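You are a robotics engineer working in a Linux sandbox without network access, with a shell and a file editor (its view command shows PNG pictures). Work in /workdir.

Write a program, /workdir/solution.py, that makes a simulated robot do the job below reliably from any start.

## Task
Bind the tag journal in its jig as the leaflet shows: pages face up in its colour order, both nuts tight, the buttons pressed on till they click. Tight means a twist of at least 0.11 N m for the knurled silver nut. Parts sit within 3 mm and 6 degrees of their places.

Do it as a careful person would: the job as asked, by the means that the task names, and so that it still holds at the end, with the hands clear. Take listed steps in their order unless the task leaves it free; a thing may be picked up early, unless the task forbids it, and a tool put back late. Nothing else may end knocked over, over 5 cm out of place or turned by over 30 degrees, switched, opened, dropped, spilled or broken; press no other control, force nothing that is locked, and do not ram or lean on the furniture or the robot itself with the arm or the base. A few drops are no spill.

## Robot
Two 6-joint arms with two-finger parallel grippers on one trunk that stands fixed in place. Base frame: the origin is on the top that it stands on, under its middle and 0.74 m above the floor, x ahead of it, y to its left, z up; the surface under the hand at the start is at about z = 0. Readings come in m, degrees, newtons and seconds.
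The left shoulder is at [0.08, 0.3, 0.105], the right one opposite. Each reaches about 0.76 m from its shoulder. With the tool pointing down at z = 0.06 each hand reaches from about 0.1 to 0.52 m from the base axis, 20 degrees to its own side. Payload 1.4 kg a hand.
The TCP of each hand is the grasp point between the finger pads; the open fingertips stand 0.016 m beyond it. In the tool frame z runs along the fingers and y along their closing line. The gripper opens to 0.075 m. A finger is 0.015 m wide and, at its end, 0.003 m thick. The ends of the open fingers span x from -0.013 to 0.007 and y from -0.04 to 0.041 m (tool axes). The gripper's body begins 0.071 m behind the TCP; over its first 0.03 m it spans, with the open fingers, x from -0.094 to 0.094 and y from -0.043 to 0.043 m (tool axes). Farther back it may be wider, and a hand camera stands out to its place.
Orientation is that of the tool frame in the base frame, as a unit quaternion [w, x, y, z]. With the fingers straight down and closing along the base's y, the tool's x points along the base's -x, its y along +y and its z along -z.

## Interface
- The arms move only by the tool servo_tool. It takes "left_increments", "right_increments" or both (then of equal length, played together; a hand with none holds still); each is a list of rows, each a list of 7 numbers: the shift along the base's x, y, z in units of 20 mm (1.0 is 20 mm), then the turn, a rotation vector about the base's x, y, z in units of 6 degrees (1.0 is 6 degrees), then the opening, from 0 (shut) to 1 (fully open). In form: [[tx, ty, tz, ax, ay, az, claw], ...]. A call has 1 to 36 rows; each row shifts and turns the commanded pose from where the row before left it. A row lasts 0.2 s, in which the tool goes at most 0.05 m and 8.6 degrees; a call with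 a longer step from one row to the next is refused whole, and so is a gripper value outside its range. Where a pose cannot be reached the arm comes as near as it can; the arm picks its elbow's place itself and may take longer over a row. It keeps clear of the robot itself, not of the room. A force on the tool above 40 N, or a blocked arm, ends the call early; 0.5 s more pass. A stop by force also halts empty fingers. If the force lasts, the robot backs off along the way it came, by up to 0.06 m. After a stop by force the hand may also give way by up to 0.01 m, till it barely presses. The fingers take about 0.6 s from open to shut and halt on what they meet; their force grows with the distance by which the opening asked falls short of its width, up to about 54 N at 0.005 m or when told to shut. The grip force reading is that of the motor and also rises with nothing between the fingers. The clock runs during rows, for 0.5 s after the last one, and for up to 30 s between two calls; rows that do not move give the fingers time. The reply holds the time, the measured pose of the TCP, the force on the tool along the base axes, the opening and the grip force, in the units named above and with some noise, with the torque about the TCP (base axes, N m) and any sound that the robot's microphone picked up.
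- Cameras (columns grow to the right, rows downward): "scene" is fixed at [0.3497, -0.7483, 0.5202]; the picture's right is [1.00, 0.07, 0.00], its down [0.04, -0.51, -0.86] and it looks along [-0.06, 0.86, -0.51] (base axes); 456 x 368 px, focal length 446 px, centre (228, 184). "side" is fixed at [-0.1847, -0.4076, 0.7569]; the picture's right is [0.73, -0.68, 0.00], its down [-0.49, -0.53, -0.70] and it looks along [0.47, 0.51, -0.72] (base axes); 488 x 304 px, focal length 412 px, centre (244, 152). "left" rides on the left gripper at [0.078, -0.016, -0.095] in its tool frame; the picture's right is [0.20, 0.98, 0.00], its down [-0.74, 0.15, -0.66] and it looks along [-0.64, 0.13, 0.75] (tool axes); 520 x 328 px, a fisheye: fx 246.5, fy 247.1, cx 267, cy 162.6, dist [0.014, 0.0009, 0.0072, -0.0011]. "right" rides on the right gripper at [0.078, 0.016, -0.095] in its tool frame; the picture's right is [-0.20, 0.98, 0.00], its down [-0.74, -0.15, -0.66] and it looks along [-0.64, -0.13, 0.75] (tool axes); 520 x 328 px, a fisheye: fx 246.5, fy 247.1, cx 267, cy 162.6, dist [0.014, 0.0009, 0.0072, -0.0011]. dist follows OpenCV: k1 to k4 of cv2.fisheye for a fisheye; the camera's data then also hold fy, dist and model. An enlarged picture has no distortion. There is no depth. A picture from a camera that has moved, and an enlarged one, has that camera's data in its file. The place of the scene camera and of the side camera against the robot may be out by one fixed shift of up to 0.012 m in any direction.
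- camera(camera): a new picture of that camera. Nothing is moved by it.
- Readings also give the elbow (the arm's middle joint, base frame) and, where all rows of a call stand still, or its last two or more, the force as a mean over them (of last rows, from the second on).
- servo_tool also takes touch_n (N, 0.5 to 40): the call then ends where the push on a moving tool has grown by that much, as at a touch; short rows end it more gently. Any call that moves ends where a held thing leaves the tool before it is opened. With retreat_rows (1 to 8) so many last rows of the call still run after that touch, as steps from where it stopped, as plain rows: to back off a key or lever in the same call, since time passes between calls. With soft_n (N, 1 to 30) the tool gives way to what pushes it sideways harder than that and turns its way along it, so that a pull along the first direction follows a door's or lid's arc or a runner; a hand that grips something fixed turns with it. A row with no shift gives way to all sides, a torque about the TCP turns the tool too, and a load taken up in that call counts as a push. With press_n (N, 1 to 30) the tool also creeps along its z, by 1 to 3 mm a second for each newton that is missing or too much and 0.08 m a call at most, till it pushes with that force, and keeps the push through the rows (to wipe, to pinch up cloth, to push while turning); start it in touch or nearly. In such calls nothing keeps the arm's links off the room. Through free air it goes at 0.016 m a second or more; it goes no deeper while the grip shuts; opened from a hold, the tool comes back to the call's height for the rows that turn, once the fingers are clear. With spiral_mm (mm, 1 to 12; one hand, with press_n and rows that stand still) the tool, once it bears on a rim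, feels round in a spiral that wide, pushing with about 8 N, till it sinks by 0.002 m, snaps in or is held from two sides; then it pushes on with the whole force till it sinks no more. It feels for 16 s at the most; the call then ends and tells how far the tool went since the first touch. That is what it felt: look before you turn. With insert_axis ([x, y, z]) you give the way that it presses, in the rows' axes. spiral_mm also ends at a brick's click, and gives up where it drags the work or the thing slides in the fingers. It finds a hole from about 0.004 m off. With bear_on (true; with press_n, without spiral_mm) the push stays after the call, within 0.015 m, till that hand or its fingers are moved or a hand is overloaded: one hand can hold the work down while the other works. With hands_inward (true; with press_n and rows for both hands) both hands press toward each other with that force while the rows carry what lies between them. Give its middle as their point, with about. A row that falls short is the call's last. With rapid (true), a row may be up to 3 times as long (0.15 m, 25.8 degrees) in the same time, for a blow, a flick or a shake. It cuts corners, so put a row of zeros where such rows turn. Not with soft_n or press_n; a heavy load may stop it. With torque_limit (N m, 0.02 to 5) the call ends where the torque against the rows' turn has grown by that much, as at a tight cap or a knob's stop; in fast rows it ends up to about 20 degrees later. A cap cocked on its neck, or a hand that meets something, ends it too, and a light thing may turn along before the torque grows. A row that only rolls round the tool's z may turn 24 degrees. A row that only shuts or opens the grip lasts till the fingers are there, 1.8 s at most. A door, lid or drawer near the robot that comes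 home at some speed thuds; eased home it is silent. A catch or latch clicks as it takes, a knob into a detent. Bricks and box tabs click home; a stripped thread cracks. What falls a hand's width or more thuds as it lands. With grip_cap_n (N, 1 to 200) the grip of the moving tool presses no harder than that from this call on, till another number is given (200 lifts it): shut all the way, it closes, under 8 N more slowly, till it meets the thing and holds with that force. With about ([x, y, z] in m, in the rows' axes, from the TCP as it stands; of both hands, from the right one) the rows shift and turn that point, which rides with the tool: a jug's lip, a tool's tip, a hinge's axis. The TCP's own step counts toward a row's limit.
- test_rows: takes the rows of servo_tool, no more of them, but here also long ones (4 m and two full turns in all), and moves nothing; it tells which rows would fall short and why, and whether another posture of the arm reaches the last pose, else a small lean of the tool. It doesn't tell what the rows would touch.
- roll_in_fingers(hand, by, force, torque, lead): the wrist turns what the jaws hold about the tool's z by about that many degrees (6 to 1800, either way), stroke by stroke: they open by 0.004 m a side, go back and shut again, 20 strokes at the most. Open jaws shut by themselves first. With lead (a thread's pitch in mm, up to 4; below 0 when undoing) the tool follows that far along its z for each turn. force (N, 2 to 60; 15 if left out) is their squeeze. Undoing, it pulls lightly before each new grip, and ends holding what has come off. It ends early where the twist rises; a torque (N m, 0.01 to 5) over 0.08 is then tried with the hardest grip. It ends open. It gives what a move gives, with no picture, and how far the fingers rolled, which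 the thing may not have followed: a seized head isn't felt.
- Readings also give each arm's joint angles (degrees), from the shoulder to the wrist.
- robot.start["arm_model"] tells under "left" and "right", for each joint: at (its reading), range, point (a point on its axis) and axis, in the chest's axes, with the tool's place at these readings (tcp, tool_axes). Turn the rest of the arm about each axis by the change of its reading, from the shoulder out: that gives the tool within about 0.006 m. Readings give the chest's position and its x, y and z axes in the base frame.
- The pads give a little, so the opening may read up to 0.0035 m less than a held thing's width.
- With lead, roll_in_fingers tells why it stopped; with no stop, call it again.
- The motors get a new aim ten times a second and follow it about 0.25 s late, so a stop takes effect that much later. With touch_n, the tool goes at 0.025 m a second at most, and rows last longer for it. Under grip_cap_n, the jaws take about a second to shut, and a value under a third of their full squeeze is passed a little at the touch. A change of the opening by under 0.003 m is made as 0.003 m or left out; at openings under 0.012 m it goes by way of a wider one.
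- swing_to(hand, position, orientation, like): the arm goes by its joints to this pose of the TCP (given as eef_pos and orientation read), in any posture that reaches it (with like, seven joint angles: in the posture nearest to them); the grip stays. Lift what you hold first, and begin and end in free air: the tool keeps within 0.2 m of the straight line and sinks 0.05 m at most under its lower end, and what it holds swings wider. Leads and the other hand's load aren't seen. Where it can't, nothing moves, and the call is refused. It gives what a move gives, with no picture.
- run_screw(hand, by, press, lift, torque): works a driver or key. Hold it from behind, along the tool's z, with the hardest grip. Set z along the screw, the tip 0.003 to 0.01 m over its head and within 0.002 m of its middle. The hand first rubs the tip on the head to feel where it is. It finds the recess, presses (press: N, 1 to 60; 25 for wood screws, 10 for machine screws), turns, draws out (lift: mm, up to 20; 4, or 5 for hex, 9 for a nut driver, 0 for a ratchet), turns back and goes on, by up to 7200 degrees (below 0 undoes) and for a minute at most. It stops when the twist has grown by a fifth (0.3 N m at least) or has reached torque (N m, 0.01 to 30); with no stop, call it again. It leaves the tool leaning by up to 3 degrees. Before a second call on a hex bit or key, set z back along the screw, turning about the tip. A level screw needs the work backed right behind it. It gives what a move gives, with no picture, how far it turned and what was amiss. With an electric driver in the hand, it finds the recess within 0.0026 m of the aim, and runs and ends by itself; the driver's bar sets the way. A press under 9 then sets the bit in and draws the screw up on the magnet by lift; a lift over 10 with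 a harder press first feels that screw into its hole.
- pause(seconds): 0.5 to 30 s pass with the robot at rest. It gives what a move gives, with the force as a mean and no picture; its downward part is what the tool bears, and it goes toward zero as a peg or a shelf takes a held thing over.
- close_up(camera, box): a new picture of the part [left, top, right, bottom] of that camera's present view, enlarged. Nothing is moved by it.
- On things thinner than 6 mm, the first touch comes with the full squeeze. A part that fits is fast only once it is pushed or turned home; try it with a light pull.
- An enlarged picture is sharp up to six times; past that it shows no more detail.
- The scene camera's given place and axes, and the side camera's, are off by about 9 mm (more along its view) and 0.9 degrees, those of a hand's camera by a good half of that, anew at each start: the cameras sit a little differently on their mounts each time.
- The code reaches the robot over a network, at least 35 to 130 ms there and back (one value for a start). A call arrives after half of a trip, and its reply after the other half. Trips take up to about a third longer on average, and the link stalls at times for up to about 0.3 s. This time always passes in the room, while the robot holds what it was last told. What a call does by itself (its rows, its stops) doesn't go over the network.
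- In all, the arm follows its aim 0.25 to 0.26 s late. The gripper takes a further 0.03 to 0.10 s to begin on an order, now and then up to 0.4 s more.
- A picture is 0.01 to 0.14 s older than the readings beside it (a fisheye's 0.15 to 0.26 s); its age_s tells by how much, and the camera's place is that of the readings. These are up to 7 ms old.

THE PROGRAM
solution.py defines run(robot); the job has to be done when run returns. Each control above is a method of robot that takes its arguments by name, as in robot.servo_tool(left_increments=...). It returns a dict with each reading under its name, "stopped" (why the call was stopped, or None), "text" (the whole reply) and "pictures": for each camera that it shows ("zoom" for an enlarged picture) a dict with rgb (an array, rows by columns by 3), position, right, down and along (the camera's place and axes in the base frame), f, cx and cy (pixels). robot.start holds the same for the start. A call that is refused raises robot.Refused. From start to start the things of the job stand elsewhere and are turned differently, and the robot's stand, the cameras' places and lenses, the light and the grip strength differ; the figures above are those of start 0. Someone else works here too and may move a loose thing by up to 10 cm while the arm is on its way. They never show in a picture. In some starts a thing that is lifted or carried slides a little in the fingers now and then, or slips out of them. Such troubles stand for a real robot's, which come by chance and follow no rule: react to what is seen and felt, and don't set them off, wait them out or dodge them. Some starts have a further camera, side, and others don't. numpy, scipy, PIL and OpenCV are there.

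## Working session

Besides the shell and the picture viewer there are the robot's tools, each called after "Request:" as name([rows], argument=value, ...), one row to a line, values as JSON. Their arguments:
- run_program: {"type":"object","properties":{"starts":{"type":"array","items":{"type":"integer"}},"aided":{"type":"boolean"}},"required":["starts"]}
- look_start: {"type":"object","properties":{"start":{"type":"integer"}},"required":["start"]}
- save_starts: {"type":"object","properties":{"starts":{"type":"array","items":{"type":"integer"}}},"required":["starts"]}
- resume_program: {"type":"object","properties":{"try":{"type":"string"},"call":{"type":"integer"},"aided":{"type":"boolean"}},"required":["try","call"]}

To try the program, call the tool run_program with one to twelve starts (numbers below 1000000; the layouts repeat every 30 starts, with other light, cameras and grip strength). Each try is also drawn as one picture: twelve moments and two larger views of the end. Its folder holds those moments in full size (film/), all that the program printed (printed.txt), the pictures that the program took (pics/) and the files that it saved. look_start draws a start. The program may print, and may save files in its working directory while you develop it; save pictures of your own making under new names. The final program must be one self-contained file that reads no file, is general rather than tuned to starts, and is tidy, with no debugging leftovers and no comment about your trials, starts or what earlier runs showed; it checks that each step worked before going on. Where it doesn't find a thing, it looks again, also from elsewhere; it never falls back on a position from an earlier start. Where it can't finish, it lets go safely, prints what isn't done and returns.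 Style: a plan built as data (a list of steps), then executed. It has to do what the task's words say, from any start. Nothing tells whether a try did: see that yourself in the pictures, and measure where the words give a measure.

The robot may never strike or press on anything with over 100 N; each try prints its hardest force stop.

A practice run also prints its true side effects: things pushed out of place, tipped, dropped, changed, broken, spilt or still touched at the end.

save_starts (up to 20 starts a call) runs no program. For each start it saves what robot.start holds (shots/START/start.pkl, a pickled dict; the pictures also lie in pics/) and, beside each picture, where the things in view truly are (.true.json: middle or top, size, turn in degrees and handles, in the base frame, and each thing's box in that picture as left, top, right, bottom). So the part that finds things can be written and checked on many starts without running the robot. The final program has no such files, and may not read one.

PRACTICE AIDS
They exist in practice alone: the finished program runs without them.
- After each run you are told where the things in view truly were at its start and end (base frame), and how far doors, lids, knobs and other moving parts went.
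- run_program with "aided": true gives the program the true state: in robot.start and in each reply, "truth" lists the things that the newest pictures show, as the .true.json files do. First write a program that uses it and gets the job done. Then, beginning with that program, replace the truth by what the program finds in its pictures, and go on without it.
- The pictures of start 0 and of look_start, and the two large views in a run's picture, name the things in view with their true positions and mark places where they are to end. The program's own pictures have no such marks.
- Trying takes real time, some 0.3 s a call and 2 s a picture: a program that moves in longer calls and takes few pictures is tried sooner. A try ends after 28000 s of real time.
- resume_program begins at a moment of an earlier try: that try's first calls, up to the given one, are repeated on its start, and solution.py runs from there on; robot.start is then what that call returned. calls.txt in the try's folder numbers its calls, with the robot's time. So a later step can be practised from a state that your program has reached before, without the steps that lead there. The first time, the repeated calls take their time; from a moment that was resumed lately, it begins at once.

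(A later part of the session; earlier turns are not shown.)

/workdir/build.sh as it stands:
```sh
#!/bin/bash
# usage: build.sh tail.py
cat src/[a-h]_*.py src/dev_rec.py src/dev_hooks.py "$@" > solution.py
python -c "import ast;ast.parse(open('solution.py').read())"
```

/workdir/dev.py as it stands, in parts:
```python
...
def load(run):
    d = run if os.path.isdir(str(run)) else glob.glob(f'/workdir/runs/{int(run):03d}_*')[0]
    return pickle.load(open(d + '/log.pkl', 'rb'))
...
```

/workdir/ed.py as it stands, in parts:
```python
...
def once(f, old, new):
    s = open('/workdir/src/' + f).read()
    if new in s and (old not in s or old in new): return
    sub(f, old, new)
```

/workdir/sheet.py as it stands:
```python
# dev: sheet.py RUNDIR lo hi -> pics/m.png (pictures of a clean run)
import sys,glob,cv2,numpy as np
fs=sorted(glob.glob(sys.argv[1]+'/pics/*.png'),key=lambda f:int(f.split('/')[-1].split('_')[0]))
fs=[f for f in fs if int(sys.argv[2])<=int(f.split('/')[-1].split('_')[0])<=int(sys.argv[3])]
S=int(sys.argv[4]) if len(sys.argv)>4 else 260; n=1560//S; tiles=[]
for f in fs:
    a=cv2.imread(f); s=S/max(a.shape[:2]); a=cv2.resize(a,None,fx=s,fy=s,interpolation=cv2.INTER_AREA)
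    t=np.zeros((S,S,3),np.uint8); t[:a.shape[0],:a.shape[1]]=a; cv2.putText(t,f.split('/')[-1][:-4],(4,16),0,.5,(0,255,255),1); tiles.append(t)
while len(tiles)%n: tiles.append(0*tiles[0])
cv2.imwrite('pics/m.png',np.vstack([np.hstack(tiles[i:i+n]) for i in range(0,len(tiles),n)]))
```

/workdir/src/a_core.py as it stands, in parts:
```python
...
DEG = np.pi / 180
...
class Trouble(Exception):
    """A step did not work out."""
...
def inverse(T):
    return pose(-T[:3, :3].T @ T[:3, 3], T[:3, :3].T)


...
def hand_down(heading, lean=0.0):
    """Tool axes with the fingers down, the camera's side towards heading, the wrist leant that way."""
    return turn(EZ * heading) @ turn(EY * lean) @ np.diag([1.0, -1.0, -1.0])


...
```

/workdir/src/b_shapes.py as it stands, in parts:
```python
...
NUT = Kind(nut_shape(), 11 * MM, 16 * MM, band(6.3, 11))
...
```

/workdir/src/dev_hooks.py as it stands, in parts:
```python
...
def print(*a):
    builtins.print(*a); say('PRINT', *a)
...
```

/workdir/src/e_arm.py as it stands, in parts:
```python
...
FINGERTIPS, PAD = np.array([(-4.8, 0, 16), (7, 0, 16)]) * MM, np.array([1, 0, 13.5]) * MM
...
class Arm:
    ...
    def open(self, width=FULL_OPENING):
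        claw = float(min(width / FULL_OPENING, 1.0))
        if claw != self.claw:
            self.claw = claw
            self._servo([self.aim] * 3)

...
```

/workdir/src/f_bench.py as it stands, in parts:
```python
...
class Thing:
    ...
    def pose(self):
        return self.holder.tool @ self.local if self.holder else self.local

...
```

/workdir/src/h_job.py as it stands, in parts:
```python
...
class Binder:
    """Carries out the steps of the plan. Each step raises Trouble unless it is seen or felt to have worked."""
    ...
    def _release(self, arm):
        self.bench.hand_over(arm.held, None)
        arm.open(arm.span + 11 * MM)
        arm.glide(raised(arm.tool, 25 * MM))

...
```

```bash
cd /workdir; cat ed.py; cat > e8.py <<'E'
from ed import *
once('src/e_arm.py', "self.reply, self.clicks = robot.start, 0", "self.reply, self.latched = robot.start, False")
once('src/e_arm.py', '''        self.clicks += any(sound in str(reply.get("heard")) for sound in ("snap", "click"))
''', '''        heard = str(reply.get("heard"))     # a catch snaps or clicks as it takes, and pops as it lets go
        self.latched = self.latched + heard.count("snap") + heard.count("click") > heard.count("pop")
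''')
once('src/h_job.py', "seat, clicks = inverse(pins.pose) @ T, arm.clicks", "seat, arm.latched = inverse(pins.pose) @ T, False")
once('src/h_job.py', "or arm.clicks > clicks:\n                return seat", "or arm.latched:\n                return seat")
once('src/h_job.py', "button, clicks = arm.held, arm.clicks", "button = arm.held")
once('src/h_job.py', "if arm.clicks > clicks or arm.thrust", "if arm.latched or arm.thrust")
once('src/h_job.py', '''        if arm.clicks == clicks:
            raise Trouble(f"the {name} did not click")
        self._release(arm)
''', '''        if arm.latched:
            self._release(arm)
        if not arm.latched:
            raise Trouble(f"the {name} has not clicked on, or has come loose again")
''')
once('src/g_reach.py', '''    For fitting, a plate is best held at its holes; elsewhere it tips in the fingers as it meets the posts.
''', '''    For fitting, a plate is best held at its holes; elsewhere it tips in the fingers as it meets the posts.
    A button is best held upright; a leaning hand pries it loose as the pressure eases.
''')
once('src/g_reach.py', '''            found.append((0, pose(pad, hand_down(np.arctan2(T[2, 1], T[2, 0]), lean)) @ pose(-PAD)))
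''', '''            prying = 3 * max(abs(lean) / DEG - 15, 0) * (fitting and thing.kind is not NUT)
            found.append((prying, pose(pad, hand_down(np.arctan2(T[2, 1], T[2, 0]), lean)) @ pose(-PAD)))
''')
E
python e8.py; grep -n "clicks\|latched\|prying" src/*.py; cat src/test_small.py; cat state.py
```

```text
def sub(path, old, new, count=1):
    s = open('/workdir/src/' + path).read()
    assert s.count(old) >= 1, (path, old)
    assert count != 1 or s.count(old) == 1, (path, old, s.count(old))
    open('/workdir/src/' + path, 'w').write(s.replace(old, new))
def cut(path, start, end, new):
    s = open('/workdir/src/' + path).read()
    i = s.index(start); j = s.index(end, i)
    open('/workdir/src/' + path, 'w').write(s[:i] + new + s[j:])
def once(f, old, new):
    s = open('/workdir/src/' + f).read()
    if new in s and (old not in s or old in new): return
    sub(f, old, new)
src/e_arm.py:28:        self.reply, self.clicks = robot.start, 0
src/e_arm.py:68:        self.clicks += any(sound in str(reply.get("heard")) for sound in ("snap", "click"))
src/h_job.py:156:        seat, clicks = inverse(pins.pose) @ T, arm.clicks
src/h_job.py:171:            if self._sinks(arm, goal(0, aim)) or arm.clicks > clicks:
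src/h_job.py:298:        button, clicks = arm.held, arm.clicks
src/h_job.py:302:            if arm.clicks > clicks or arm.thrust > FIRMEST_PRESS:
src/h_job.py:306:        if arm.clicks == clicks:

def _small(robot):
    b = Binder(robot); B = b.bench
    def fetch(b, name, seat):
        arm = b._fetch(name, B.jig.pose @ pose(seat), 20 * MM); th = arm.held
        c, T = b.planner.placing(arm, th, inverse(th.local), B.jig.pose @ pose(seat), 16 * MM)
        say('FETCHED', name, c, round(slant(inverse(th.local))))
        b._put_down(arm, b.planner.rests(th))
        (th if th in B.things else b.scout.find(name)).fitted = True
    def tour(b):
        for arm, place in itertools.product(B.arms[::-1], FURTHER_LOOKS):
            B.make_way_for(arm)
            with suppress(Trouble): arm.travel(lookout(arm, *place))
            arm.open()
    for st in [PLAN[0]] + [Step('fetch ' + n, fetch, [n, s]) for n, s in (('nut', (0, .018, .044)), ('nut', (0, -.018, .044)), ('teal button', (-.056, 0, .037)), ('cream button', (-.093, 0, .037)))] + [Step('tour', tour), LAST_STEP]:
        if not b.achieves(st): print('FAILED', st.title); b.achieves(Step('free', Binder.free_hands))
def run(robot): dev_run(robot, _small)
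#!/usr/bin/env python
# state.py RUNDIR [call [steps]]: lists the snapshots, or writes src/state.py
import sys,pickle,base64
S=pickle.load(open(sys.argv[1]+'/states.pkl','rb'))
if len(sys.argv)<3: print({k:v[0][1].replace('thread the ','').replace(' on the posts','') for k,v in S.items()})
else:
    tag,data=S[int(sys.argv[2])]
    open('src/state.py','w').write(f"\nSTATE_CALL = {sys.argv[2]}\nSTATE_STEP = {tag[0]}\nSTATE_END = {tag[0]+int(sys.argv[3]) if len(sys.argv)>3 else 99}\nSTATE = {base64.b64encode(data)!r}\n")Traceback (most recent call last):
  File "/workdir/e8.py", line 2, in <module>
    once('src/e_arm.py', "self.reply, self.clicks = robot.start, 0", "self.reply, self.latched = robot.start, False")
    ~~~~^^^^^^^^^^^^^^^^^^^^^^^^^^^^^^^^^^^^^^^^^^^^^^^^^^^^^^^^^^^^^^^^^^^^^^^^^^^^^^^^^^^^^^^^^^^^^^^^^^^^^^^^^^^^^
  File "/workdir/ed.py", line 11, in once
    s = open('/workdir/src/' + f).read()
        ~~~~^^^^^^^^^^^^^^^^^^^^^
FileNotFoundError: [Errno 2] No such file or directory: '/workdir/src/src/e_arm.py'
```

```bash
cd /workdir; cat src/f_bench.py
```

```text
# ---------------------------------------------------------------- the things on the bench

class Thing:
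    """Something that has been seen. Its pose is kept in the tool's frame while an arm holds it."""

    def __init__(self, name, shape, local=np.eye(4), holder=None):
        self.name, self.shape, self.local, self.holder = name, shape, local, holder
        self.levelled, self.fitted, self.votes = False, False, Counter({name: 0.5})

    def correct(self, step):
        self.local = nudged(self.local, step)

    @property
    def kind(self):
        return PARTS[self.name].kind

    @property
    def round(self):
        return self.shape.symmetry == 0

    @property
    def small(self):
        return self.shape.symmetry != 1

    @property
    def loose(self):
        return not (self.holder or self.fitted)

    @property
    def pose(self):
        return self.holder.tool @ self.local if self.holder else self.local

    @property
    def middle(self):
        return apply(self.pose, self.shape.middle)

    @property
    def corners(self):
        return apply(self.pose, self.shape.corners)

    def slopes(self):
        if not self.holder:
            return [(self, np.eye(6))]
        return self.holder.geometry.slopes(self.pose[:3, 3]) + [(self, rotated(self.holder.tool[:3, :3]))]

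    def judge(self, colour):
        """One view can deceive, so all views of a plate have a say in which of its family it is."""
        self.votes.update({name: 1 if name in DULL else 3 for name, part in PARTS.items()
                           if part.kind in self.kind.family and looks_like(name, colour)})
        self.name = max(self.votes, key=self.votes.get)
        self.shape = self.kind.shape

    def gap(self, points):
        """How far the points are from the thing's outline, seen from above it."""
        flat, corners = apply(inverse(self.pose), points)[..., :2], self.shape.corners[:, :2]
        return np.linalg.norm(flat - flat.clip(corners.min(0), corners.max(0)), axis=-1)


# How far a thing may have moved since it was last seen: not at all, or hardly, a little and much.
UNMOVED = [np.zeros((6, 6))]
MOVED = [spread(0.15 * MM, 0.3 * DEG), spread(1.5 * MM, 3 * DEG), spread(4 * MM, 10 * DEG)]
FAIR_MATCH = 0.62


class Bench:
    """Keeps track of the parts with the hands' cameras."""

    def __init__(self, robot):
        self.belief = Belief()
        self.arms = [Arm(robot, side, self.belief) for side in ("left", "right")]
        self.things, self.stands, self.lost, self.fingers = [], [], {}, {}
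        for arm in self.arms:
            self.fingers[arm] = Thing("fingers", fingers_shape(FULL_OPENING), holder=arm)
            self.belief.renew(self.fingers[arm], spread(0.2 * MM, 0.3 * DEG))

    def named(self, name):
        return [thing for thing in self.things if thing.name == name]

    @property
    def jig(self):
        return self.named("jig")[0]

    def park(self, arm):
        if arm.tool[1, 3] * arm.sense < 0.42 or arm.tool[2, 3] < 0.11:
            arm.travel(pose((0.27, 0.46 * arm.sense, 0.125), hand_down(120 * DEG * arm.sense)))

    def make_way_for(self, arm):
        self.park(self.arms[arm is self.arms[0]])

    # -------- bookkeeping

    def add(self, name, T, covariance, arm):
        """Notes a part that the arm's camera sees at the pose T."""
        thing = Thing(name, PARTS[name].kind.shape, T)
        self.things.append(thing)
        self.belief.renew(thing, covariance)
        self.belief.recast(thing, thing.slopes() + arm.geometry.camera_slopes(T[:3, 3]))
        return thing

    def forget(self, thing):
        self.hand_over(thing, None)
        self.lost[thing.name] = thing.middle
        self.things.remove(thing)
        self.belief.drop(thing)

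    def doubt(self, suspect):
        """Forgets the loose things that are suspect, so that they are looked for afresh."""
        for thing in [thing for thing in self.things if thing.loose and thing.name != "jig" and suspect(thing)]:
            self.forget(thing)

    def hand_over(self, thing, holder):
        """From now on the thing goes with that arm's tool, or, with None, stays where it is."""
        T, slopes = thing.pose, thing.slopes()
        if thing.holder:
            thing.holder.held = None
        if holder:
            holder.held = thing
            slopes = through(rotated(holder.tool[:3, :3].T),
                             slopes + through(-np.eye(6), holder.geometry.slopes(T[:3, 3])))
        thing.holder, thing.local, thing.levelled = holder, inverse(holder.tool) @ T if holder else T, False
        self.belief.recast(thing, slopes)

    def attach(self, thing, base, place, covariance):
        """From now on the thing is taken to sit at that place on the base, give or take."""
        thing.local, thing.fitted = base.pose @ place, True
        self.belief.renew(thing, covariance)
        self.belief.recast(thing, thing.slopes() + through(carried(base.pose[:3, :3] @ place[:3, 3]), base.slopes()))

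    def unsettle(self, thing, covariance):
        self.belief.renew(thing, covariance, kept=1.0)

    # -------- measuring

    def view(self, arm, picture, subject=None):
        blockers = [(fingers_shape(arm.reading("opening")), arm.tool)]
        blockers += [(thing.shape, thing.pose) for thing in self.things if thing is not subject and not thing.loose]
        if not subject or subject.name not in ("jig", "posts"):
            blockers += [(JIG.shape, jig.pose) for jig in self.named("jig")]
        return View(picture, arm.geometry.camera, blockers)

    def zoom(self, arm, points, margin=8):
        """An enlarged picture of the part of the camera's view in which the points lie."""
        pixels = arm.lens.project(apply(inverse(arm.geometry.camera), points)).clip(20, arm.lens.size - 20)
        middle, half = (pixels.min(0) + pixels.max(0)) / 2, np.maximum(np.ptp(pixels, axis=0) / 2 + margin, 36)
        return arm.picture(np.clip([middle - half, middle + half], 0, arm.lens.size).astype(int).ravel().tolist())

    def observe(self, arm, picture, thing, moves=UNMOVED, least=FAIR_MATCH, share=0.1):
        """Learns from the thing's edges in the picture. Tells if it is there; None if it is out of view."""
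        view, place = self.view(arm, picture, thing), thing.pose[:3, 3]
        slopes = thing.slopes() + through(-np.eye(6), arm.geometry.camera_slopes(place))
        sight = place - view.eye
        pixel = np.linalg.norm(sight) / picture.focal[0]
        blur, wobble = (0.1 * MM + 0.7 * pixel, 2.5 * DEG) if thing.round else (0.06 * MM + 0.25 * pixel, 0.1 * DEG)
        floor = deepened(spread(blur, wobble), sight, 0.001 + blur / np.ptp(thing.shape.corners[:, 1]))
        best, top_merit = None, 0.0
        for rank, move in enumerate(moves):
            sighting = view.fit(thing.shape, thing.pose, 2 * (self.belief.doubt(slopes) + floor + move))
            if sighting is None or sighting.share < share:
                if rank == 0:
                    return None
                continue
            share = max(share, 0.7 * sighting.share)
            sizes, ways = np.linalg.eigh(sighting.information)
            root = (ways * np.sqrt(sizes.clip(1e-3))).T
            residual = root @ between(thing.pose, sighting.pose) + np.linalg.solve(root.T, sighting.pull)
            noise = np.eye(6) + root @ floor @ root.T
            surprise = self.belief.surprise(through(root, slopes), residual, noise + root @ move @ root.T)
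            merit = sighting.quality - 0.04 * rank - 0.003 * surprise
            if sighting.quality > least + 0.05 * rank and surprise < 50 and merit > top_merit:
                best, top_merit = (rank, through(root, slopes), residual, noise), merit
            if top_merit > 0.88 and surprise < 15:
                break
        if best is None:
            return False
        self.unsettle(thing, moves[best[0]])
        self.belief.learn(*best[1:])
        if thing.loose and (best[0] or not thing.levelled):
            self._level(thing)
        if thing.loose and not thing.levelled:
            self._unsink(thing)
        if thing.loose and thing.kind in (PAGE, SPACER, BAR):
            thing.judge(own_colour(view, thing.kind, thing.pose))
        return True

    def _level(self, thing):
        """Takes the thing to lie flat on one of the bench's levels, once only one of them suits it."""
        slopes, noise = [(thing, np.eye(6)[2:5])], spread(0.4 * MM, 0.15 * DEG)[2:5, 2:5]
        levels = [JIG_TOP] if thing.name == "jig" else [TABLE_TOP, BOARD_TOP] + [STAND_TOP] * (not thing.round)
        residuals = [np.r_[level - thing.pose[2, 3], np.cross(thing.pose[:3, 2], EZ)[:2]] for level in levels]
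        surprises = np.array([self.belief.surprise(slopes, residual, noise) for residual in residuals])
        thing.levelled = surprises.min() < 12 and np.sum(surprises < surprises.min() + 12) == 1
        if thing.levelled:
            self.belief.learn(slopes, residuals[surprises.argmin()], noise)

    def _unsink(self, thing):
        """Brings a thing up that seems to reach into the table, or into the board that its middle is over."""
        for level in (TABLE_TOP, BOARD_TOP):
            foot, below = min(thing.corners, key=lambda corner: corner[2]), thing.middle * (1, 1, 0)
            over_board = any(BOARD.distance(apply(inverse(jig.pose), below)) < -6 * MM for jig in self.named("jig"))
            if foot[2] < level - MM and (over_board or level == TABLE_TOP):
                slopes = [(thing, carried(foot - thing.pose[:3, 3])[2:3])]
                self.belief.amend(slopes, level - foot[2:], np.eye(1) * (0.5 * MM) ** 2)

    def look(self, arm):
        """A wide picture, from which the fingers and the flat things near by are measured again."""
        picture = arm.picture()
        if arm.claw == 1:
            self.observe(arm, picture, self.fingers[arm], least=0.8, share=0.35)
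        for thing in self.things:
            if thing.loose and not thing.round and np.linalg.norm(thing.middle - picture.read[:3, 3]) < 0.33:
                self.observe(arm, picture, thing, least=0.8, share=0.6)
        return picture

    def check(self, arm, thing, least=FAIR_MATCH):
        """Looks closely at a thing and tells whether it is there; follows it if it has moved a little."""
        return bool(self.observe(arm, self.zoom(arm, thing.corners, margin=14), thing, MOVED, least))


# ---------------------------------------------------------------- searching

# Places from which an arm looks round: x, y to its own side, heading of the camera's side, lean.
FIRST_LOOKS = [(0.30, 0.24, 90, 0), (0.30, 0.11, 90, 0), (0.27, -0.01, 90, 10), (0.17, 0.13, 170, 0),
               (0.30, 0.37, 90, 0)]
FURTHER_LOOKS = [(0.30, 0.42, 180, 0), (0.28, 0.52, 270, 0), (0.40, 0.52, 210, 12), (0.40, 0.40, 240, 12),
                 (0.40, 0.28, 60, -12), (0.40, 0.16, 60, -12), (0.40, 0.08, 120, 12), (0.24, 0.22, 180, 0),
                 (0.08, 0.16, 60, 0), (0.08, 0.16, 120, 0), (0.24, 0.52, 210, 0), (0.08, 0.52, 150, -12),
                 (0.08, 0.52, 330, 0)]
LOOK_HEIGHT = 0.12


def lookout(arm, x, y, heading, lean):
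    return pose((x, y * arm.sense, LOOK_HEIGHT), hand_down(heading * DEG * arm.sense, lean * DEG))


def tipped(guesses, *angles):
    """The guesses, tipped about their middles by each of the angles and to all sides."""
    return [(kind, swung(apply(T, kind.shape.middle), (x, y, 0)) @ T) for kind, T in guesses for angle in angles
            for x, y in ring(0, 0, angle * DEG, 1 + round(11 * abs(np.sin(angle * DEG)) ** 0.5))]


def small_attempts(kinds, spot, eye, depth_doubt):
    """For round parts seen at a spot: lying flat, there or beside it, or aslant, or on their rim or face."""
    flat = [(kind, pose(spot - kind.shape.middle)) for kind in kinds]
    nuts, buttons = ([guess for guess in flat if (guess[0] is NUT) == wanted] for wanted in (True, False))
    turned = nuts + [(kind, T @ flat_pose(0, 0, 0, yaw * DEG)) for kind, T in buttons for yaw in (0, 10, 20)]
    beside = [(kind, shifted(T, (x, y, 0))) for kind, T in turned for x, y in ring(0, 0, 0.45 * kind.width, 5)]
    level, anyhow = (deepened(spread(4 * MM, np.array(angles) * DEG), spot - eye, depth_doubt)
                     for angles in ((5, 5, 3), (12, 12, 12)))
    return [(turned, level), (beside, level), (tipped(nuts, 40, 88) + tipped(buttons, 22), anyhow),
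            (tipped(buttons, 55, 90, 125, 155, 180), anyhow)]


def own_colour(view, kind, T):
    """The colour that a part at T shows, or None.

    From the side only a nut is known, by the gleam of its facets; a button's back has to show its dark hole.
    """
    eye = apply(inverse(T), view.eye)
    if kind.shape.sidelong(eye):
        side = np.array([[(x, y, z) for z in (3, 5.5, 8)] for x, y in ring(0, 0, 8, 48) if unit(eye[:2]) @ (x, y) > 3])
        shades = sampled(view.picture.rgb, view.project(apply(T, side * MM))).astype(float)
        striped = shades.mean(1).std(0).mean() > 20 + 4 * shades.std(1).mean()
        return np.median(shades, axis=(0, 1)) if kind is NUT and striped else None
    colour = view.colour(apply(T, kind.face * (1, 1, eye[2] > 0)), 0.3 if kind is PAGE else 1.0)
    if colour is None or eye[2] > 0 or kind in REVERSIBLE:
        return colour
    hole = view.colour(apply(T, band(1.2, 0)))
    return colour if hole is not None and hole.max() < 0.8 * colour.max() + 15 else None


def convincing(view, kind, sighting):
    """Whether enough of the kind's edges are matched. Seen edge on, a flat part matches any straight line."""
    shape, eye = kind.shape, apply(inverse(sighting.pose), view.eye)
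    if sighting.share < 0.55 or apply(sighting.pose, shape.middle)[2] < -12 * MM:
        return False
    if shape.symmetry == 0:
        return sighting.quality > (0.68 if shape.sidelong(eye) else 0.76)
    return abs(unit(eye - shape.middle)[2]) > 0.3 and sighting.quality > (0.76 if shape.symmetry == 1 else 0.81)


def recognise(view, attempts, names):
    """Name, pose and covariance of the part that fits best in the first attempt in which one fits.

    An attempt is a list of (kind, pose) guesses and their covariance.
    """
    for guesses, covariance in attempts:
        found = []
        for kind, T in guesses:
            sighting = view.fit(kind.shape, T, covariance)
            if sighting and convincing(view, kind, sighting):
                colour = own_colour(view, kind, sighting.pose)
                found += [(sighting.quality, name, sighting.pose, covariance / 4) for name in names
                          if PARTS[name].kind is kind and looks_like(name, colour)]
        if found:
            return max(found, key=lambda entry: entry[0])[1:]
    return None


class Scout:
    """Finds the parts that are missing."""

    def __init__(self, bench):
        self.bench, self.dead_ends = bench, []

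    def missing(self):
        return [name for name, part in PARTS.items() if len(self.bench.named(name)) < part.count]

    def _taken(self, place, family, thorough):
        """Whether a known thing accounts for what is seen at a place; a lost one may lie on top of others."""
        if any(LEAFLET.distance(apply(inverse(jig.pose), place * (1, 1, 0) + 10 * MM * EZ)) < -5 * MM
               for jig in self.bench.named("jig")):
            return True
        if thorough:
            return any(thing.kind in family and (thing.loose or thing.round)
                       and np.linalg.norm(thing.middle - place) < 14 * MM for thing in self.bench.things)
        return any(thing.gap(place) < 4 * MM for thing in self.bench.things if not thing.holder)

    def _known(self, view, name, T):
        """Whether a known part of that name lies uncovered in the line of sight to the one seen at T."""
        sight = unit(apply(T, PARTS[name].kind.shape.middle) - view.eye)
        return any(np.linalg.norm(np.cross(sight, thing.middle - view.eye)) < 9 * MM
                   and view.sees(apply(thing.pose, thing.kind.face + EZ * MM)).mean() > 0.5
                   for thing in self.bench.named(name))

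    def _identify(self, arm, attempts):
        """Enlarges a spot and notes the missing part that is there, if there is one."""
        picture = self.bench.zoom(arm, np.vstack([apply(T, kind.shape.corners) for kind, T in attempts[0][0]]))
        view = self.bench.view(arm, picture)
        best = recognise(view, attempts, self.missing())
        if best is None or self._known(view, *best[:2]):
            return False
        self.bench.observe(arm, picture, self.bench.add(*best, arm))
        return True

    def _seek_flat(self, arm, picture, family, kinds, thorough):
        covariance = spread(np.array([3, 3, 7]) * MM, np.array([7, 7, 3] if thorough else [2, 2, 3]) * DEG)
        view, hints, middle = self.bench.view(arm, picture), [], kinds[0].shape.middle
        for level in JIG_TOP + np.array([0, 18, 36] if thorough else [0]) * MM:
            for T in view.flat_candidates(kinds[0], level):
                place = apply(T, middle)
                if np.linalg.norm(place - view.eye) < 0.35 and not self._taken(place, family, thorough):
                    hints += [view.fit(kind.shape, T, covariance) for kind in kinds]
        hints = [hint for hint in hints if hint and hint.share > 0.6 and hint.quality > (0.5 if thorough else 0.7)]
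        tried = []
        for hint in sorted(hints, key=lambda hint: -hint.quality):
            T = arm.geometry.camera @ inverse(view.camera) @ hint.pose
            colour = view.colour(apply(hint.pose, kinds[0].face))
            fresh = not any(within(T, other, 2 * MM, 3 * DEG) for other in tried)
            wanted = any(hint.quality > 0.7 or looks_like(name, colour)
                         for name in self.missing() if PARTS[name].kind in kinds)
            if fresh and wanted and len(tried) < 8 and not self._taken(apply(T, middle), family, thorough):
                flat = [(kind, T) for kind in kinds]
                anyhow = deepened(spread(4 * MM, 10 * DEG), apply(T, middle) - view.eye, 0.05)
                self._identify(arm, [(flat, covariance)] + [(tipped(flat, 22, 45, 75), anyhow)] * thorough)
                tried.append(T)

    def _seek_small(self, arm, picture, family, kinds, thorough):
        view = self.bench.view(arm, picture)
        spots = [spot for spot in view.small_candidates(BOARD_TOP + 3 * MM)
                 if np.linalg.norm(spot - view.eye) < 0.3 and not self._taken(spot, family, thorough)
                 and sum(np.linalg.norm(spot - tried) < 12 * MM for tried in self.dead_ends) < 3]
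        spots.sort(key=lambda spot: any(shape.distance(apply(inverse(T), spot)) < 10 * MM
                                        for shape, T in self.bench.stands))
        for spot in spots[:8 if thorough else 5]:
            attempts = small_attempts(kinds, spot, view.eye, 0.08 if thorough else 0.03)
            wanted = any(PARTS[name].kind in kinds for name in self.missing())
            if wanted and not self._taken(spot, family, thorough) and not self._identify(arm, attempts):
                self.dead_ends.append(spot)

    def _seek_on_posts(self, arm):
        """Tries whether a missing flat part hangs on the posts or leans on their tips."""
        kinds = {PARTS[name].kind for name in self.missing()} & {PAGE, COVER, SPACER, BAR}
        for jig in self.bench.named("jig"):
            guesses = [(kind, jig.pose @ pose(EZ * height * MM, turn(-EY * pitch * DEG))) for kind in kinds
                       for height in (THREAD_FOOT - 2, POST_HEIGHT) for pitch in (0, 7, 14, 21)]
            if guesses and np.linalg.norm(jig.pose[:3, 3] - arm.tool[:3, 3]) < 0.16:
                self._identify(arm, [(guesses, spread(3 * MM, 4 * DEG))])

    def _go(self, arm, T):
        """Takes the open hand to a lookout, or as near to it as it gets."""
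        self.bench.make_way_for(arm)
        with suppress(Trouble):
            arm.travel(T)
        arm.open()

    def _seek(self, arm, T, thorough=False):
        """Looks for all that is missing, from that lookout."""
        self._go(arm, T)
        picture = self.bench.look(arm)
        if thorough:
            self._seek_on_posts(arm)
        for family in FAMILIES:
            kinds = [kind for kind in family if any(PARTS[name].kind is kind for name in self.missing())]
            if kinds:
                (self._seek_small if NUT in family else self._seek_flat)(arm, picture, family, kinds, thorough)

    def survey(self):
        bench = self.bench
        for arm, place in itertools.product(bench.arms, FIRST_LOOKS):
            self._seek(arm, lookout(arm, *place))
        for arm, place in itertools.product(bench.arms[::-1], FURTHER_LOOKS):
            if self.missing():
                self._seek(arm, lookout(arm, *place))
        self.find("jig").shape = FRAME
        for name in PARTS:
            if PARTS[name].kind is PAGE:
                self.find(name)
        plates = [thing for thing in bench.things if not thing.round and thing.name != "jig"]
        bench.stands = [(STRIP_STAND if plate.small else TAG_STANDS, raised(plate.pose, STAND_TOP - plate.pose[2, 3]))
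                        for plate in plates if plate.pose[2, 3] > JIG_TOP]

    def _lookouts(self, place):
        """Arms and poses from which to search: round the place first, then everywhere."""
        general = [(arm, lookout(arm, *spot)) for arm in self.bench.arms for spot in FIRST_LOOKS + FURTHER_LOOKS]
        if place is None:
            return general
        near = [(arm, arm.above(arm.tool, CLEAR_HEIGHT)) for arm in self.bench.arms
                if np.linalg.norm(arm.tool[:2, 3] - place[:2]) < 0.1]
        arm = self.bench.arms[int(place[1] < 0)]
        foot = arm.chain.points[0]
        for angle, back in ((0, 40), (85, 80), (-85, 80), (0, 130), (0, -50)):
            rotation = hand_down(arm.easy_heading(place) + angle * DEG)
            span = (place + rotation[:, 0] * back * MM - foot)[:2]
            position = foot[:2] + unit(span) * np.clip(np.linalg.norm(span), 0.18, 0.42)
            if position[0] > 0.14:
                near.append((arm, pose((*position, LOOK_HEIGHT), rotation)))
        return near + sorted(general, key=lambda entry: np.linalg.norm(apply(entry[1], -0.06 * EX) - place))

    def unseen(self, things, place):
        """Those of the things that are not seen where they should be, from any of the lookouts near the place."""
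        for arm, T in self._lookouts(place)[:6]:
            if things:
                self._go(arm, T)
                things = [thing for thing in things if not self.bench.check(arm, thing)]
        return things

    def _urgency(self, thing):
        """Of like parts, one that lies on the jig comes first, then one that has strayed from its stand."""
        strayed = not any(within(T, thing.pose, 20 * MM, np.inf) for _, T in self.bench.stands)
        return self.bench.jig.gap(thing.middle) == 0, strayed, thing.pose[1, 3]

    def find(self, name):
        """A loose part of that name. If there is none, it may have been mistaken for a like one."""
        self.dead_ends = []
        for arm, T in self._lookouts(self.bench.lost.get(name)):
            if name in self.missing():
                self._seek(arm, T, thorough=True)
        known = [thing for thing in self.bench.named(name) if thing.loose]
        if not known:
            self.bench.doubt(lambda thing: thing.kind in PARTS[name].kind.family)
            raise Trouble(f"no {name} is to be seen")
        return max(known, key=self._urgency)
```

```bash
cd /workdir; sed -i "s#'src/#'#" e8.py; python e8.py; grep -n "clicks\|latched\|prying" src/*.py; ./state.py runs/038_start230
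```

```text
src/e_arm.py:28:        self.reply, self.latched = robot.start, False
src/e_arm.py:68:        heard = str(reply.get("heard"))     # a catch snaps or clicks as it takes, and pops as it lets go
src/e_arm.py:69:        self.latched = self.latched + heard.count("snap") + heard.count("click") > heard.count("pop")
src/g_reach.py:31:            prying = 3 * max(abs(lean) / DEG - 15, 0) * (fitting and thing.kind is not NUT)
src/g_reach.py:32:            found.append((prying, pose(pad, hand_down(np.arctan2(T[2, 1], T[2, 0]), lean)) @ pose(-PAD)))
src/h_job.py:156:        seat, arm.latched = inverse(pins.pose) @ T, False
src/h_job.py:171:            if self._sinks(arm, goal(0, aim)) or arm.latched:
src/h_job.py:302:            if arm.latched or arm.thrust > FIRMEST_PRESS:
src/h_job.py:306:        if arm.latched:
src/h_job.py:308:        if not arm.latched:
{107: 'find the parts', 138: 'black page', 171: 'spacer', 199: 'pink page', 232: 'spacer', 262: 'cream page', 294: 'spacer', 329: 'teal page', 359: 'spacer', 459: 'yellow page', 489: 'spacer', 518: 'purple page', 547: 'spacer', 577: 'red cover', 610: 'brass bar', 639: 'set on the first nut', 734: 'run the first nut down', 763: 'set on the second nut', 858: 'tighten the second nut', 872: 'tighten the first nut', 885: 'make sure of the second nut', 915: 'press on the teal button', 946: 'press on the cream button', 955: 'look the journal over'}
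```

```bash
cd /workdir; ./state.py runs/035_start205 | tr ',' '\n' | tail -4; N=$(./state.py runs/035_start205 | grep -o "[0-9]*: 'make sure" | cut -d: -f1); echo $N; ./state.py runs/035_start205 $N; cat > src/test_pop.py <<'E'

# dev: the first press of each button is not carried out, and the button "pops" as it is let go
_restore0 = restore
def restore():
    b = _restore0()
    for arm in b.bench.arms: arm.latched = False
    return b
FAKE = {}
_slip0, _rel0 = Binder._slip_on, Binder._release
def _slip1(self, arm, pins, seat, tips):
    r = _slip0(self, arm, pins, seat, tips)
    if arm.held.name not in FAKE and not arm.latched: FAKE[arm.held.name] = True; arm.latched = True
    return r
def _rel1(self, arm):
    name = arm.held.name; _rel0(self, arm)
    if FAKE.get(name): FAKE[name] = False; arm.latched = False
Binder._slip_on, Binder._release = _slip1, _rel1
E
./build.sh src/state.py src/test_pop.py
```

```text
 790: 'tighten the first nut'
 803: 'make sure of the second nut'
 833: 'press on the teal button'
 867: 'press on the cream button'}
803
```

Request:
resume_program(try="035_start205", call=803, aided=true)

```text
start 205: the program ran to its end; ended at 1693 s after 157 calls; force stops 0; side effects: none; picture: runs/041_start205/film.png
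truly, at the start (base frame, m): black tag page middle [0.243, 0.395, 0.02], turned -90.0 degrees; brown spacer strip middle [0.233, 0.28, 0.019], turned -90.0 degrees; pink tag page middle [0.338, -0.095, 0.02], turned -90.0 degrees; brown spacer strip middle [0.233, 0.224, 0.019], turned -90.0 degrees; cream tag page middle [0.433, 0.245, 0.02], turned -90.0 degrees; brown spacer strip middle [0.233, 0.168, 0.019], turned -90.0 degrees; teal tag page middle [0.338, 0.395, 0.02], turned -90.0 degrees; brown spacer strip middle [0.233, 0.112, 0.019], turned -90.0 degrees; yellow tag page middle [0.338, 0.245, 0.02], turned -90.0 degrees; brown spacer strip middle [0.233, 0.056, 0.019], turned -90.0 degrees; purple tag page middle [0.433, 0.395, 0.02], turned -90.0 degrees; brown spacer strip middle [0.233, 0.0, 0.019], turned -90.0 degrees; red front cover middle [0.433, -0.095, 0.022], turned -90.0 degrees; brass binding bar middle [0.233, -0.08, 0.019], turned -90.0 degrees; knurled silver nut middle [0.1, 0.088, 0.006], turned 76.0 degrees; knurled silver nut middle [0.234, -0.037, 0.015], turned -137.0 degrees
truly, at the end (base frame, m): black tag page middle [0.347, 0.081, 0.016], turned -91.0 degrees; brown spacer strip middle [0.349, 0.134, 0.017], turned -91.0 degrees; pink tag page middle [0.348, 0.08, 0.021], turned -91.0 degrees; brown spacer strip middle [0.348, 0.133, 0.022], turned -91.0 degrees; cream tag page middle [0.348, 0.081, 0.027], turned -90.0 degrees; brown spacer strip middle [0.349, 0.134, 0.027], turned -91.0 degrees; teal tag page middle [0.348, 0.08, 0.032], turned -91.0 degrees; brown spacer strip middle [0.349, 0.133, 0.033], turned -91.0 degrees; yellow tag page middle [0.349, 0.08, 0.037], turned -91.0 degrees; brown spacer strip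 middle [0.349, 0.133, 0.038], turned -90.0 degrees; purple tag page middle [0.348, 0.08, 0.043], turned -91.0 degrees; brown spacer strip middle [0.349, 0.133, 0.043], turned -91.0 degrees; red front cover middle [0.348, 0.081, 0.05], turned -90.0 degrees; brass binding bar middle [0.348, 0.135, 0.05], turned -91.0 degrees; knurled silver nut middle [0.331, 0.134, 0.057], turned 87.0 degrees; knurled silver nut middle [0.367, 0.134, 0.057], turned -75.0 degrees
press on the teal button: the teal button has not clicked on, or has come loose again
press on the cream button: the cream button has not clicked on, or has come loose again
undone []
```

```bash
cd /workdir; ./tr.py 041:205 0..200 -g 'WAY|SINKS|PRINT|STEP|heard|TROUBLE' -w 200; python sheet.py runs/041_start205 $(ls runs/041_start205/pics | cut -d_ -f1 | sort -n | uniq | tail -8 | head -1) 99999 390
```

```text
[0] STEP press on the teal button
[1] WAY teal button [336.6 -185.6 15.9] [0.8 0.6 57.0] right cost 21 z [-0.8 -0.6 -57.0] x [-0.8 -0.6] op 36 
[24] SINKS teal button True from [-1.0 -0.4 2.4] to [-0.6 -0.6 -3.8]
[27] PRINT press on the teal button: the teal button has not clicked on, or has come loose again
[31] WAY teal button [342.4 79.7 57.4] [0.2 1.0 57.0] left cost 13 z [-0.2 -1.0 -57.0] x [0.8 0.6] op 36 
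[55] SINKS teal button True from [0.6 0.8 3.1] to [0.4 0.2 -4.1]
[57] servo l 5 tool [342.9 81.3 67.3] lag [-0.3 -0.8 2.4] F [1 0 7] Mz 0.04 op 16.7 56.6 heard: snap
[60] STEP press on the cream button
[62] WAY cream button [509.1 -189.0 13.4] [32.0 0.0 47.2] right cost 68 z [15.7 0.0 -54.8] x [-1.0 -0.0] op 48 ('REST', array([130.0, -30.0, 0.0]))
[85] WAY cream button [128.8 -33.1 5.0] [0.0 0.0 57.0] left cost 9 z [-0.0 -0.0 -57.0] x [0.9 0.3] op 48 
[110] SINKS cream button True from [-0.7 0.5 3.0] to [-0.3 -0.4 -3.5]
[113] PRINT press on the cream button: the cream button has not clicked on, or has come loose again
[115] WAY cream button [342.5 43.2 56.9] [-0.2 1.6 57.0] left cost 15 z [0.2 -1.6 -57.0] x [-0.4 -0.9] op 48 
[140] SINKS cream button True from [-0.1 -0.1 3.3] to [-0.0 -0.9 -4.8]
[142] servo l 5 tool [342.2 44.0 67.2] lag [0.2 -3.4 7.1] F [2 2 14] Mz 0.01 op 28.4 57.2 heard: snap
[145] STEP look the journal over
[152] STEP take the hands away
[157] PRINT undone []
```

View /workdir/pics/m.png

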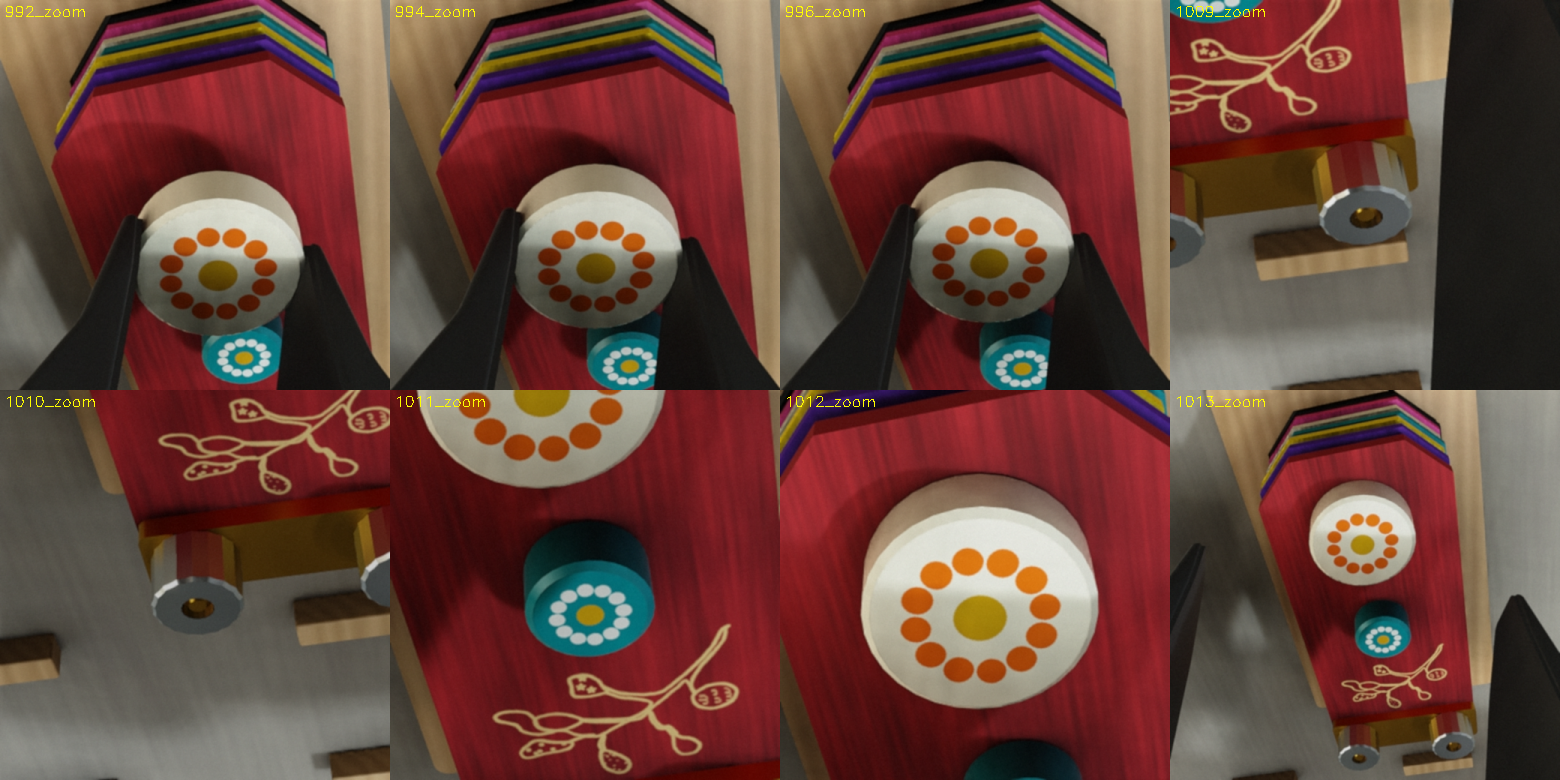

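```bash
cd /workdir; ls shots | tr '\n' ' '; ls shots/0/pics; python - <<'E'
import cv2,numpy as np,glob,json
tiles=[]
for s in range(30):
    f=glob.glob(f'shots/{s}/pics/*scene.png')
    if not f: continue
    a=cv2.imread(f[0]); t=json.load(open(f[0][:-4]+'.true.json'))
    if s==0: print(str(t)[:600])
    a=cv2.resize(a[60:260,180:440],None,fx=1.2,fy=1.2,interpolation=cv2.INTER_CUBIC)
    cv2.putText(a,str(s),(4,18),0,.6,(0,255,255),2); tiles.append(a)
cv2.imwrite('pics/m.png',np.vstack([np.hstack(tiles[i:i+5]) for i in range(0,len(tiles),5)]))
E
```

```text
0 1 10 11 12 13 14 15 16 17 18 19 2 20 21 22 23 24 25 26 27 28 29 3 4 5 6 7 8 9 000_left.json
000_left.png
000_left.true.json
000_right.json
000_right.png
000_right.true.json
000_scene.json
000_scene.png
000_scene.true.json
000_side.json
000_side.png
000_side.true.json
{'time_s': 0.0, 'things': [{'name': 'black tag page', 'centre': [0.243, 0.295, 0.02], 'size': [0.125, 0.056, 0.006], 'yaw': -90.0, 'tilt': 0, 'foot_top_z': [0.017, 0.023], 'box': [209, 137, 235, 159]}, {'name': 'brown spacer strip', 'centre': [0.233, 0.18, 0.019], 'size': [0.016, 0.056, 0.003], 'yaw': -90.0, 'tilt': 0, 'foot_top_z': [0.017, 0.02], 'box': [201, 166, 226, 171]}, {'name': 'pink tag page', 'centre': [0.338, -0.195, 0.02], 'size': [0.125, 0.056, 0.006], 'yaw': -90.0, 'tilt': 0, 'foot_top_z': [0.017, 0.023], 'box': [234, 254, 271, 310]}, {'name': 'brown spacer strip', 'centre': [0.2
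```

View /workdir/pics/m.png

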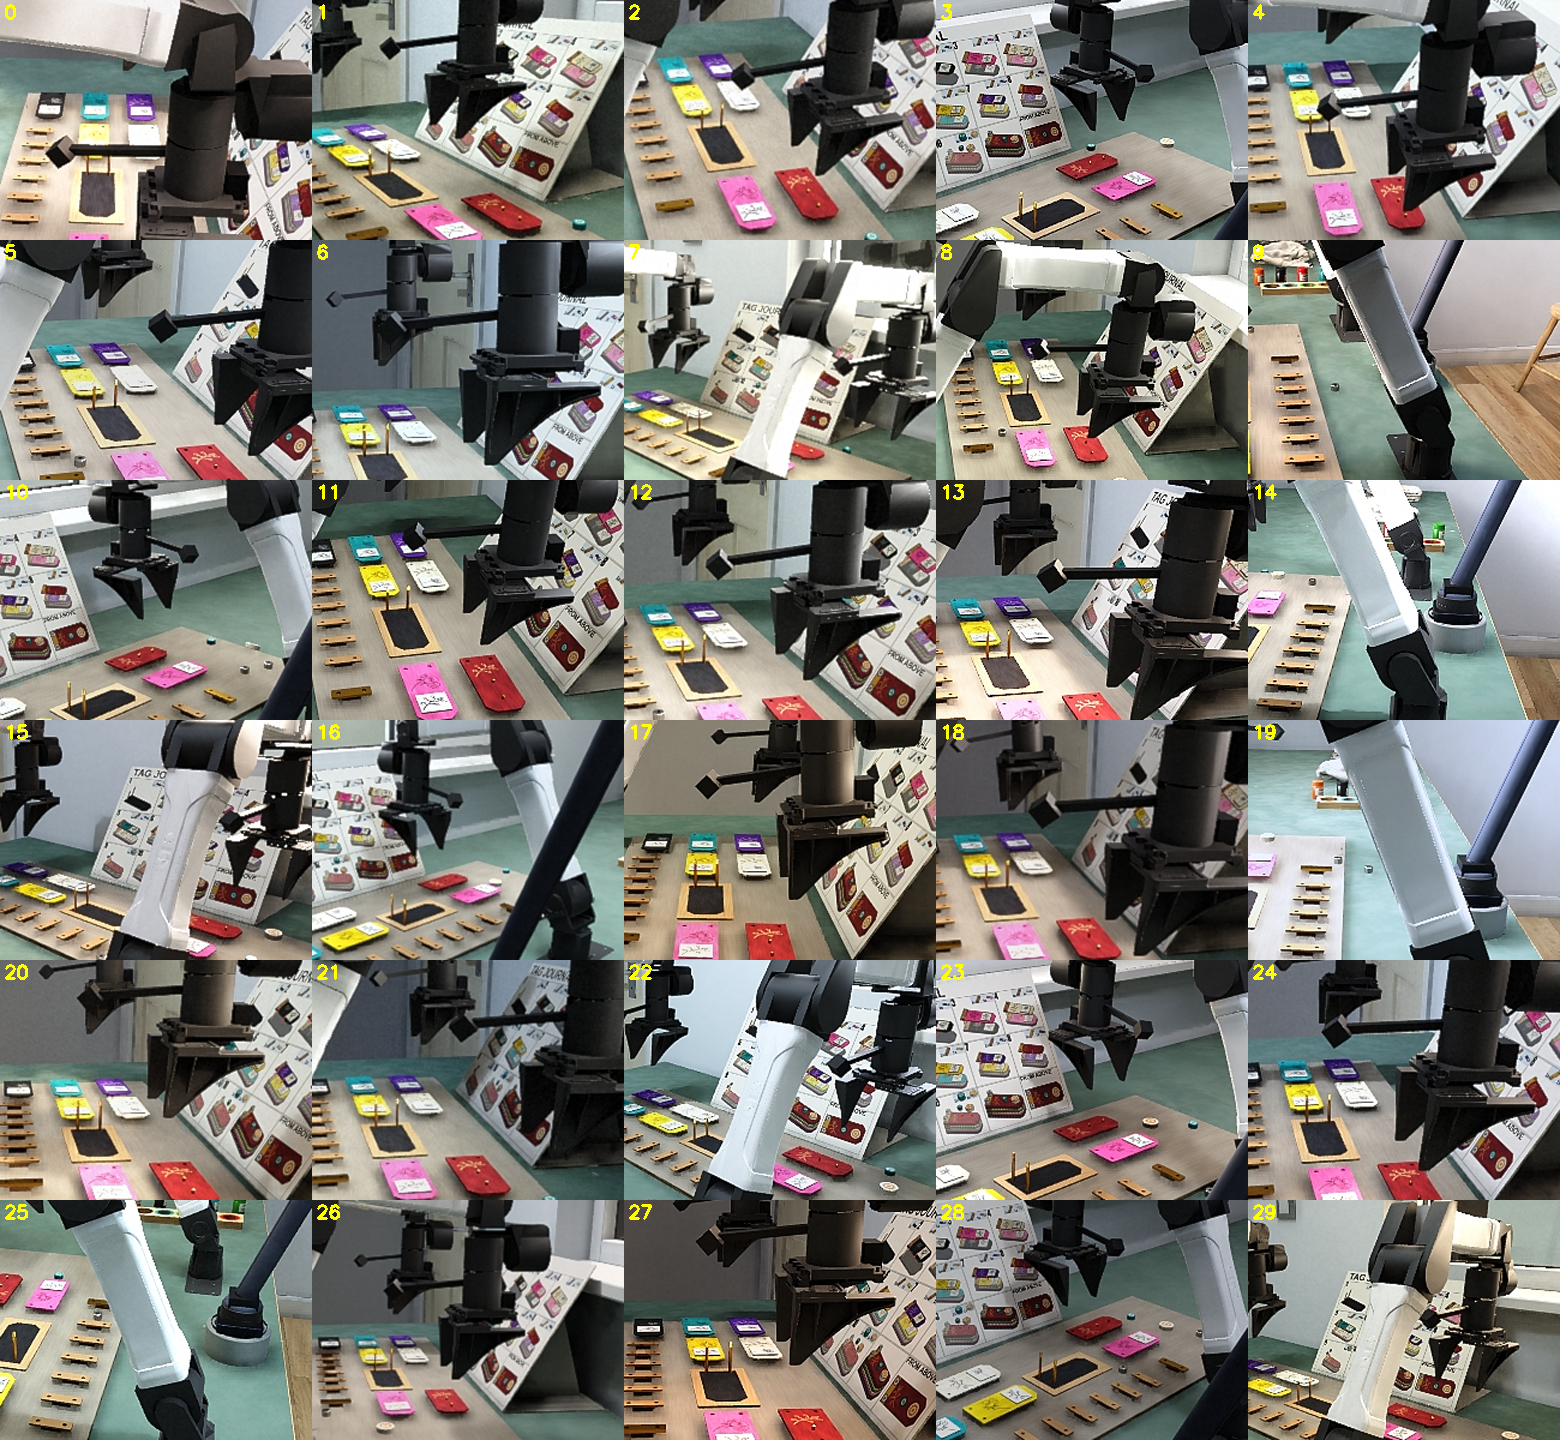

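```bash
cd /workdir; ./build.sh; cp -r src old/src_042
```

```text
(no output)
```

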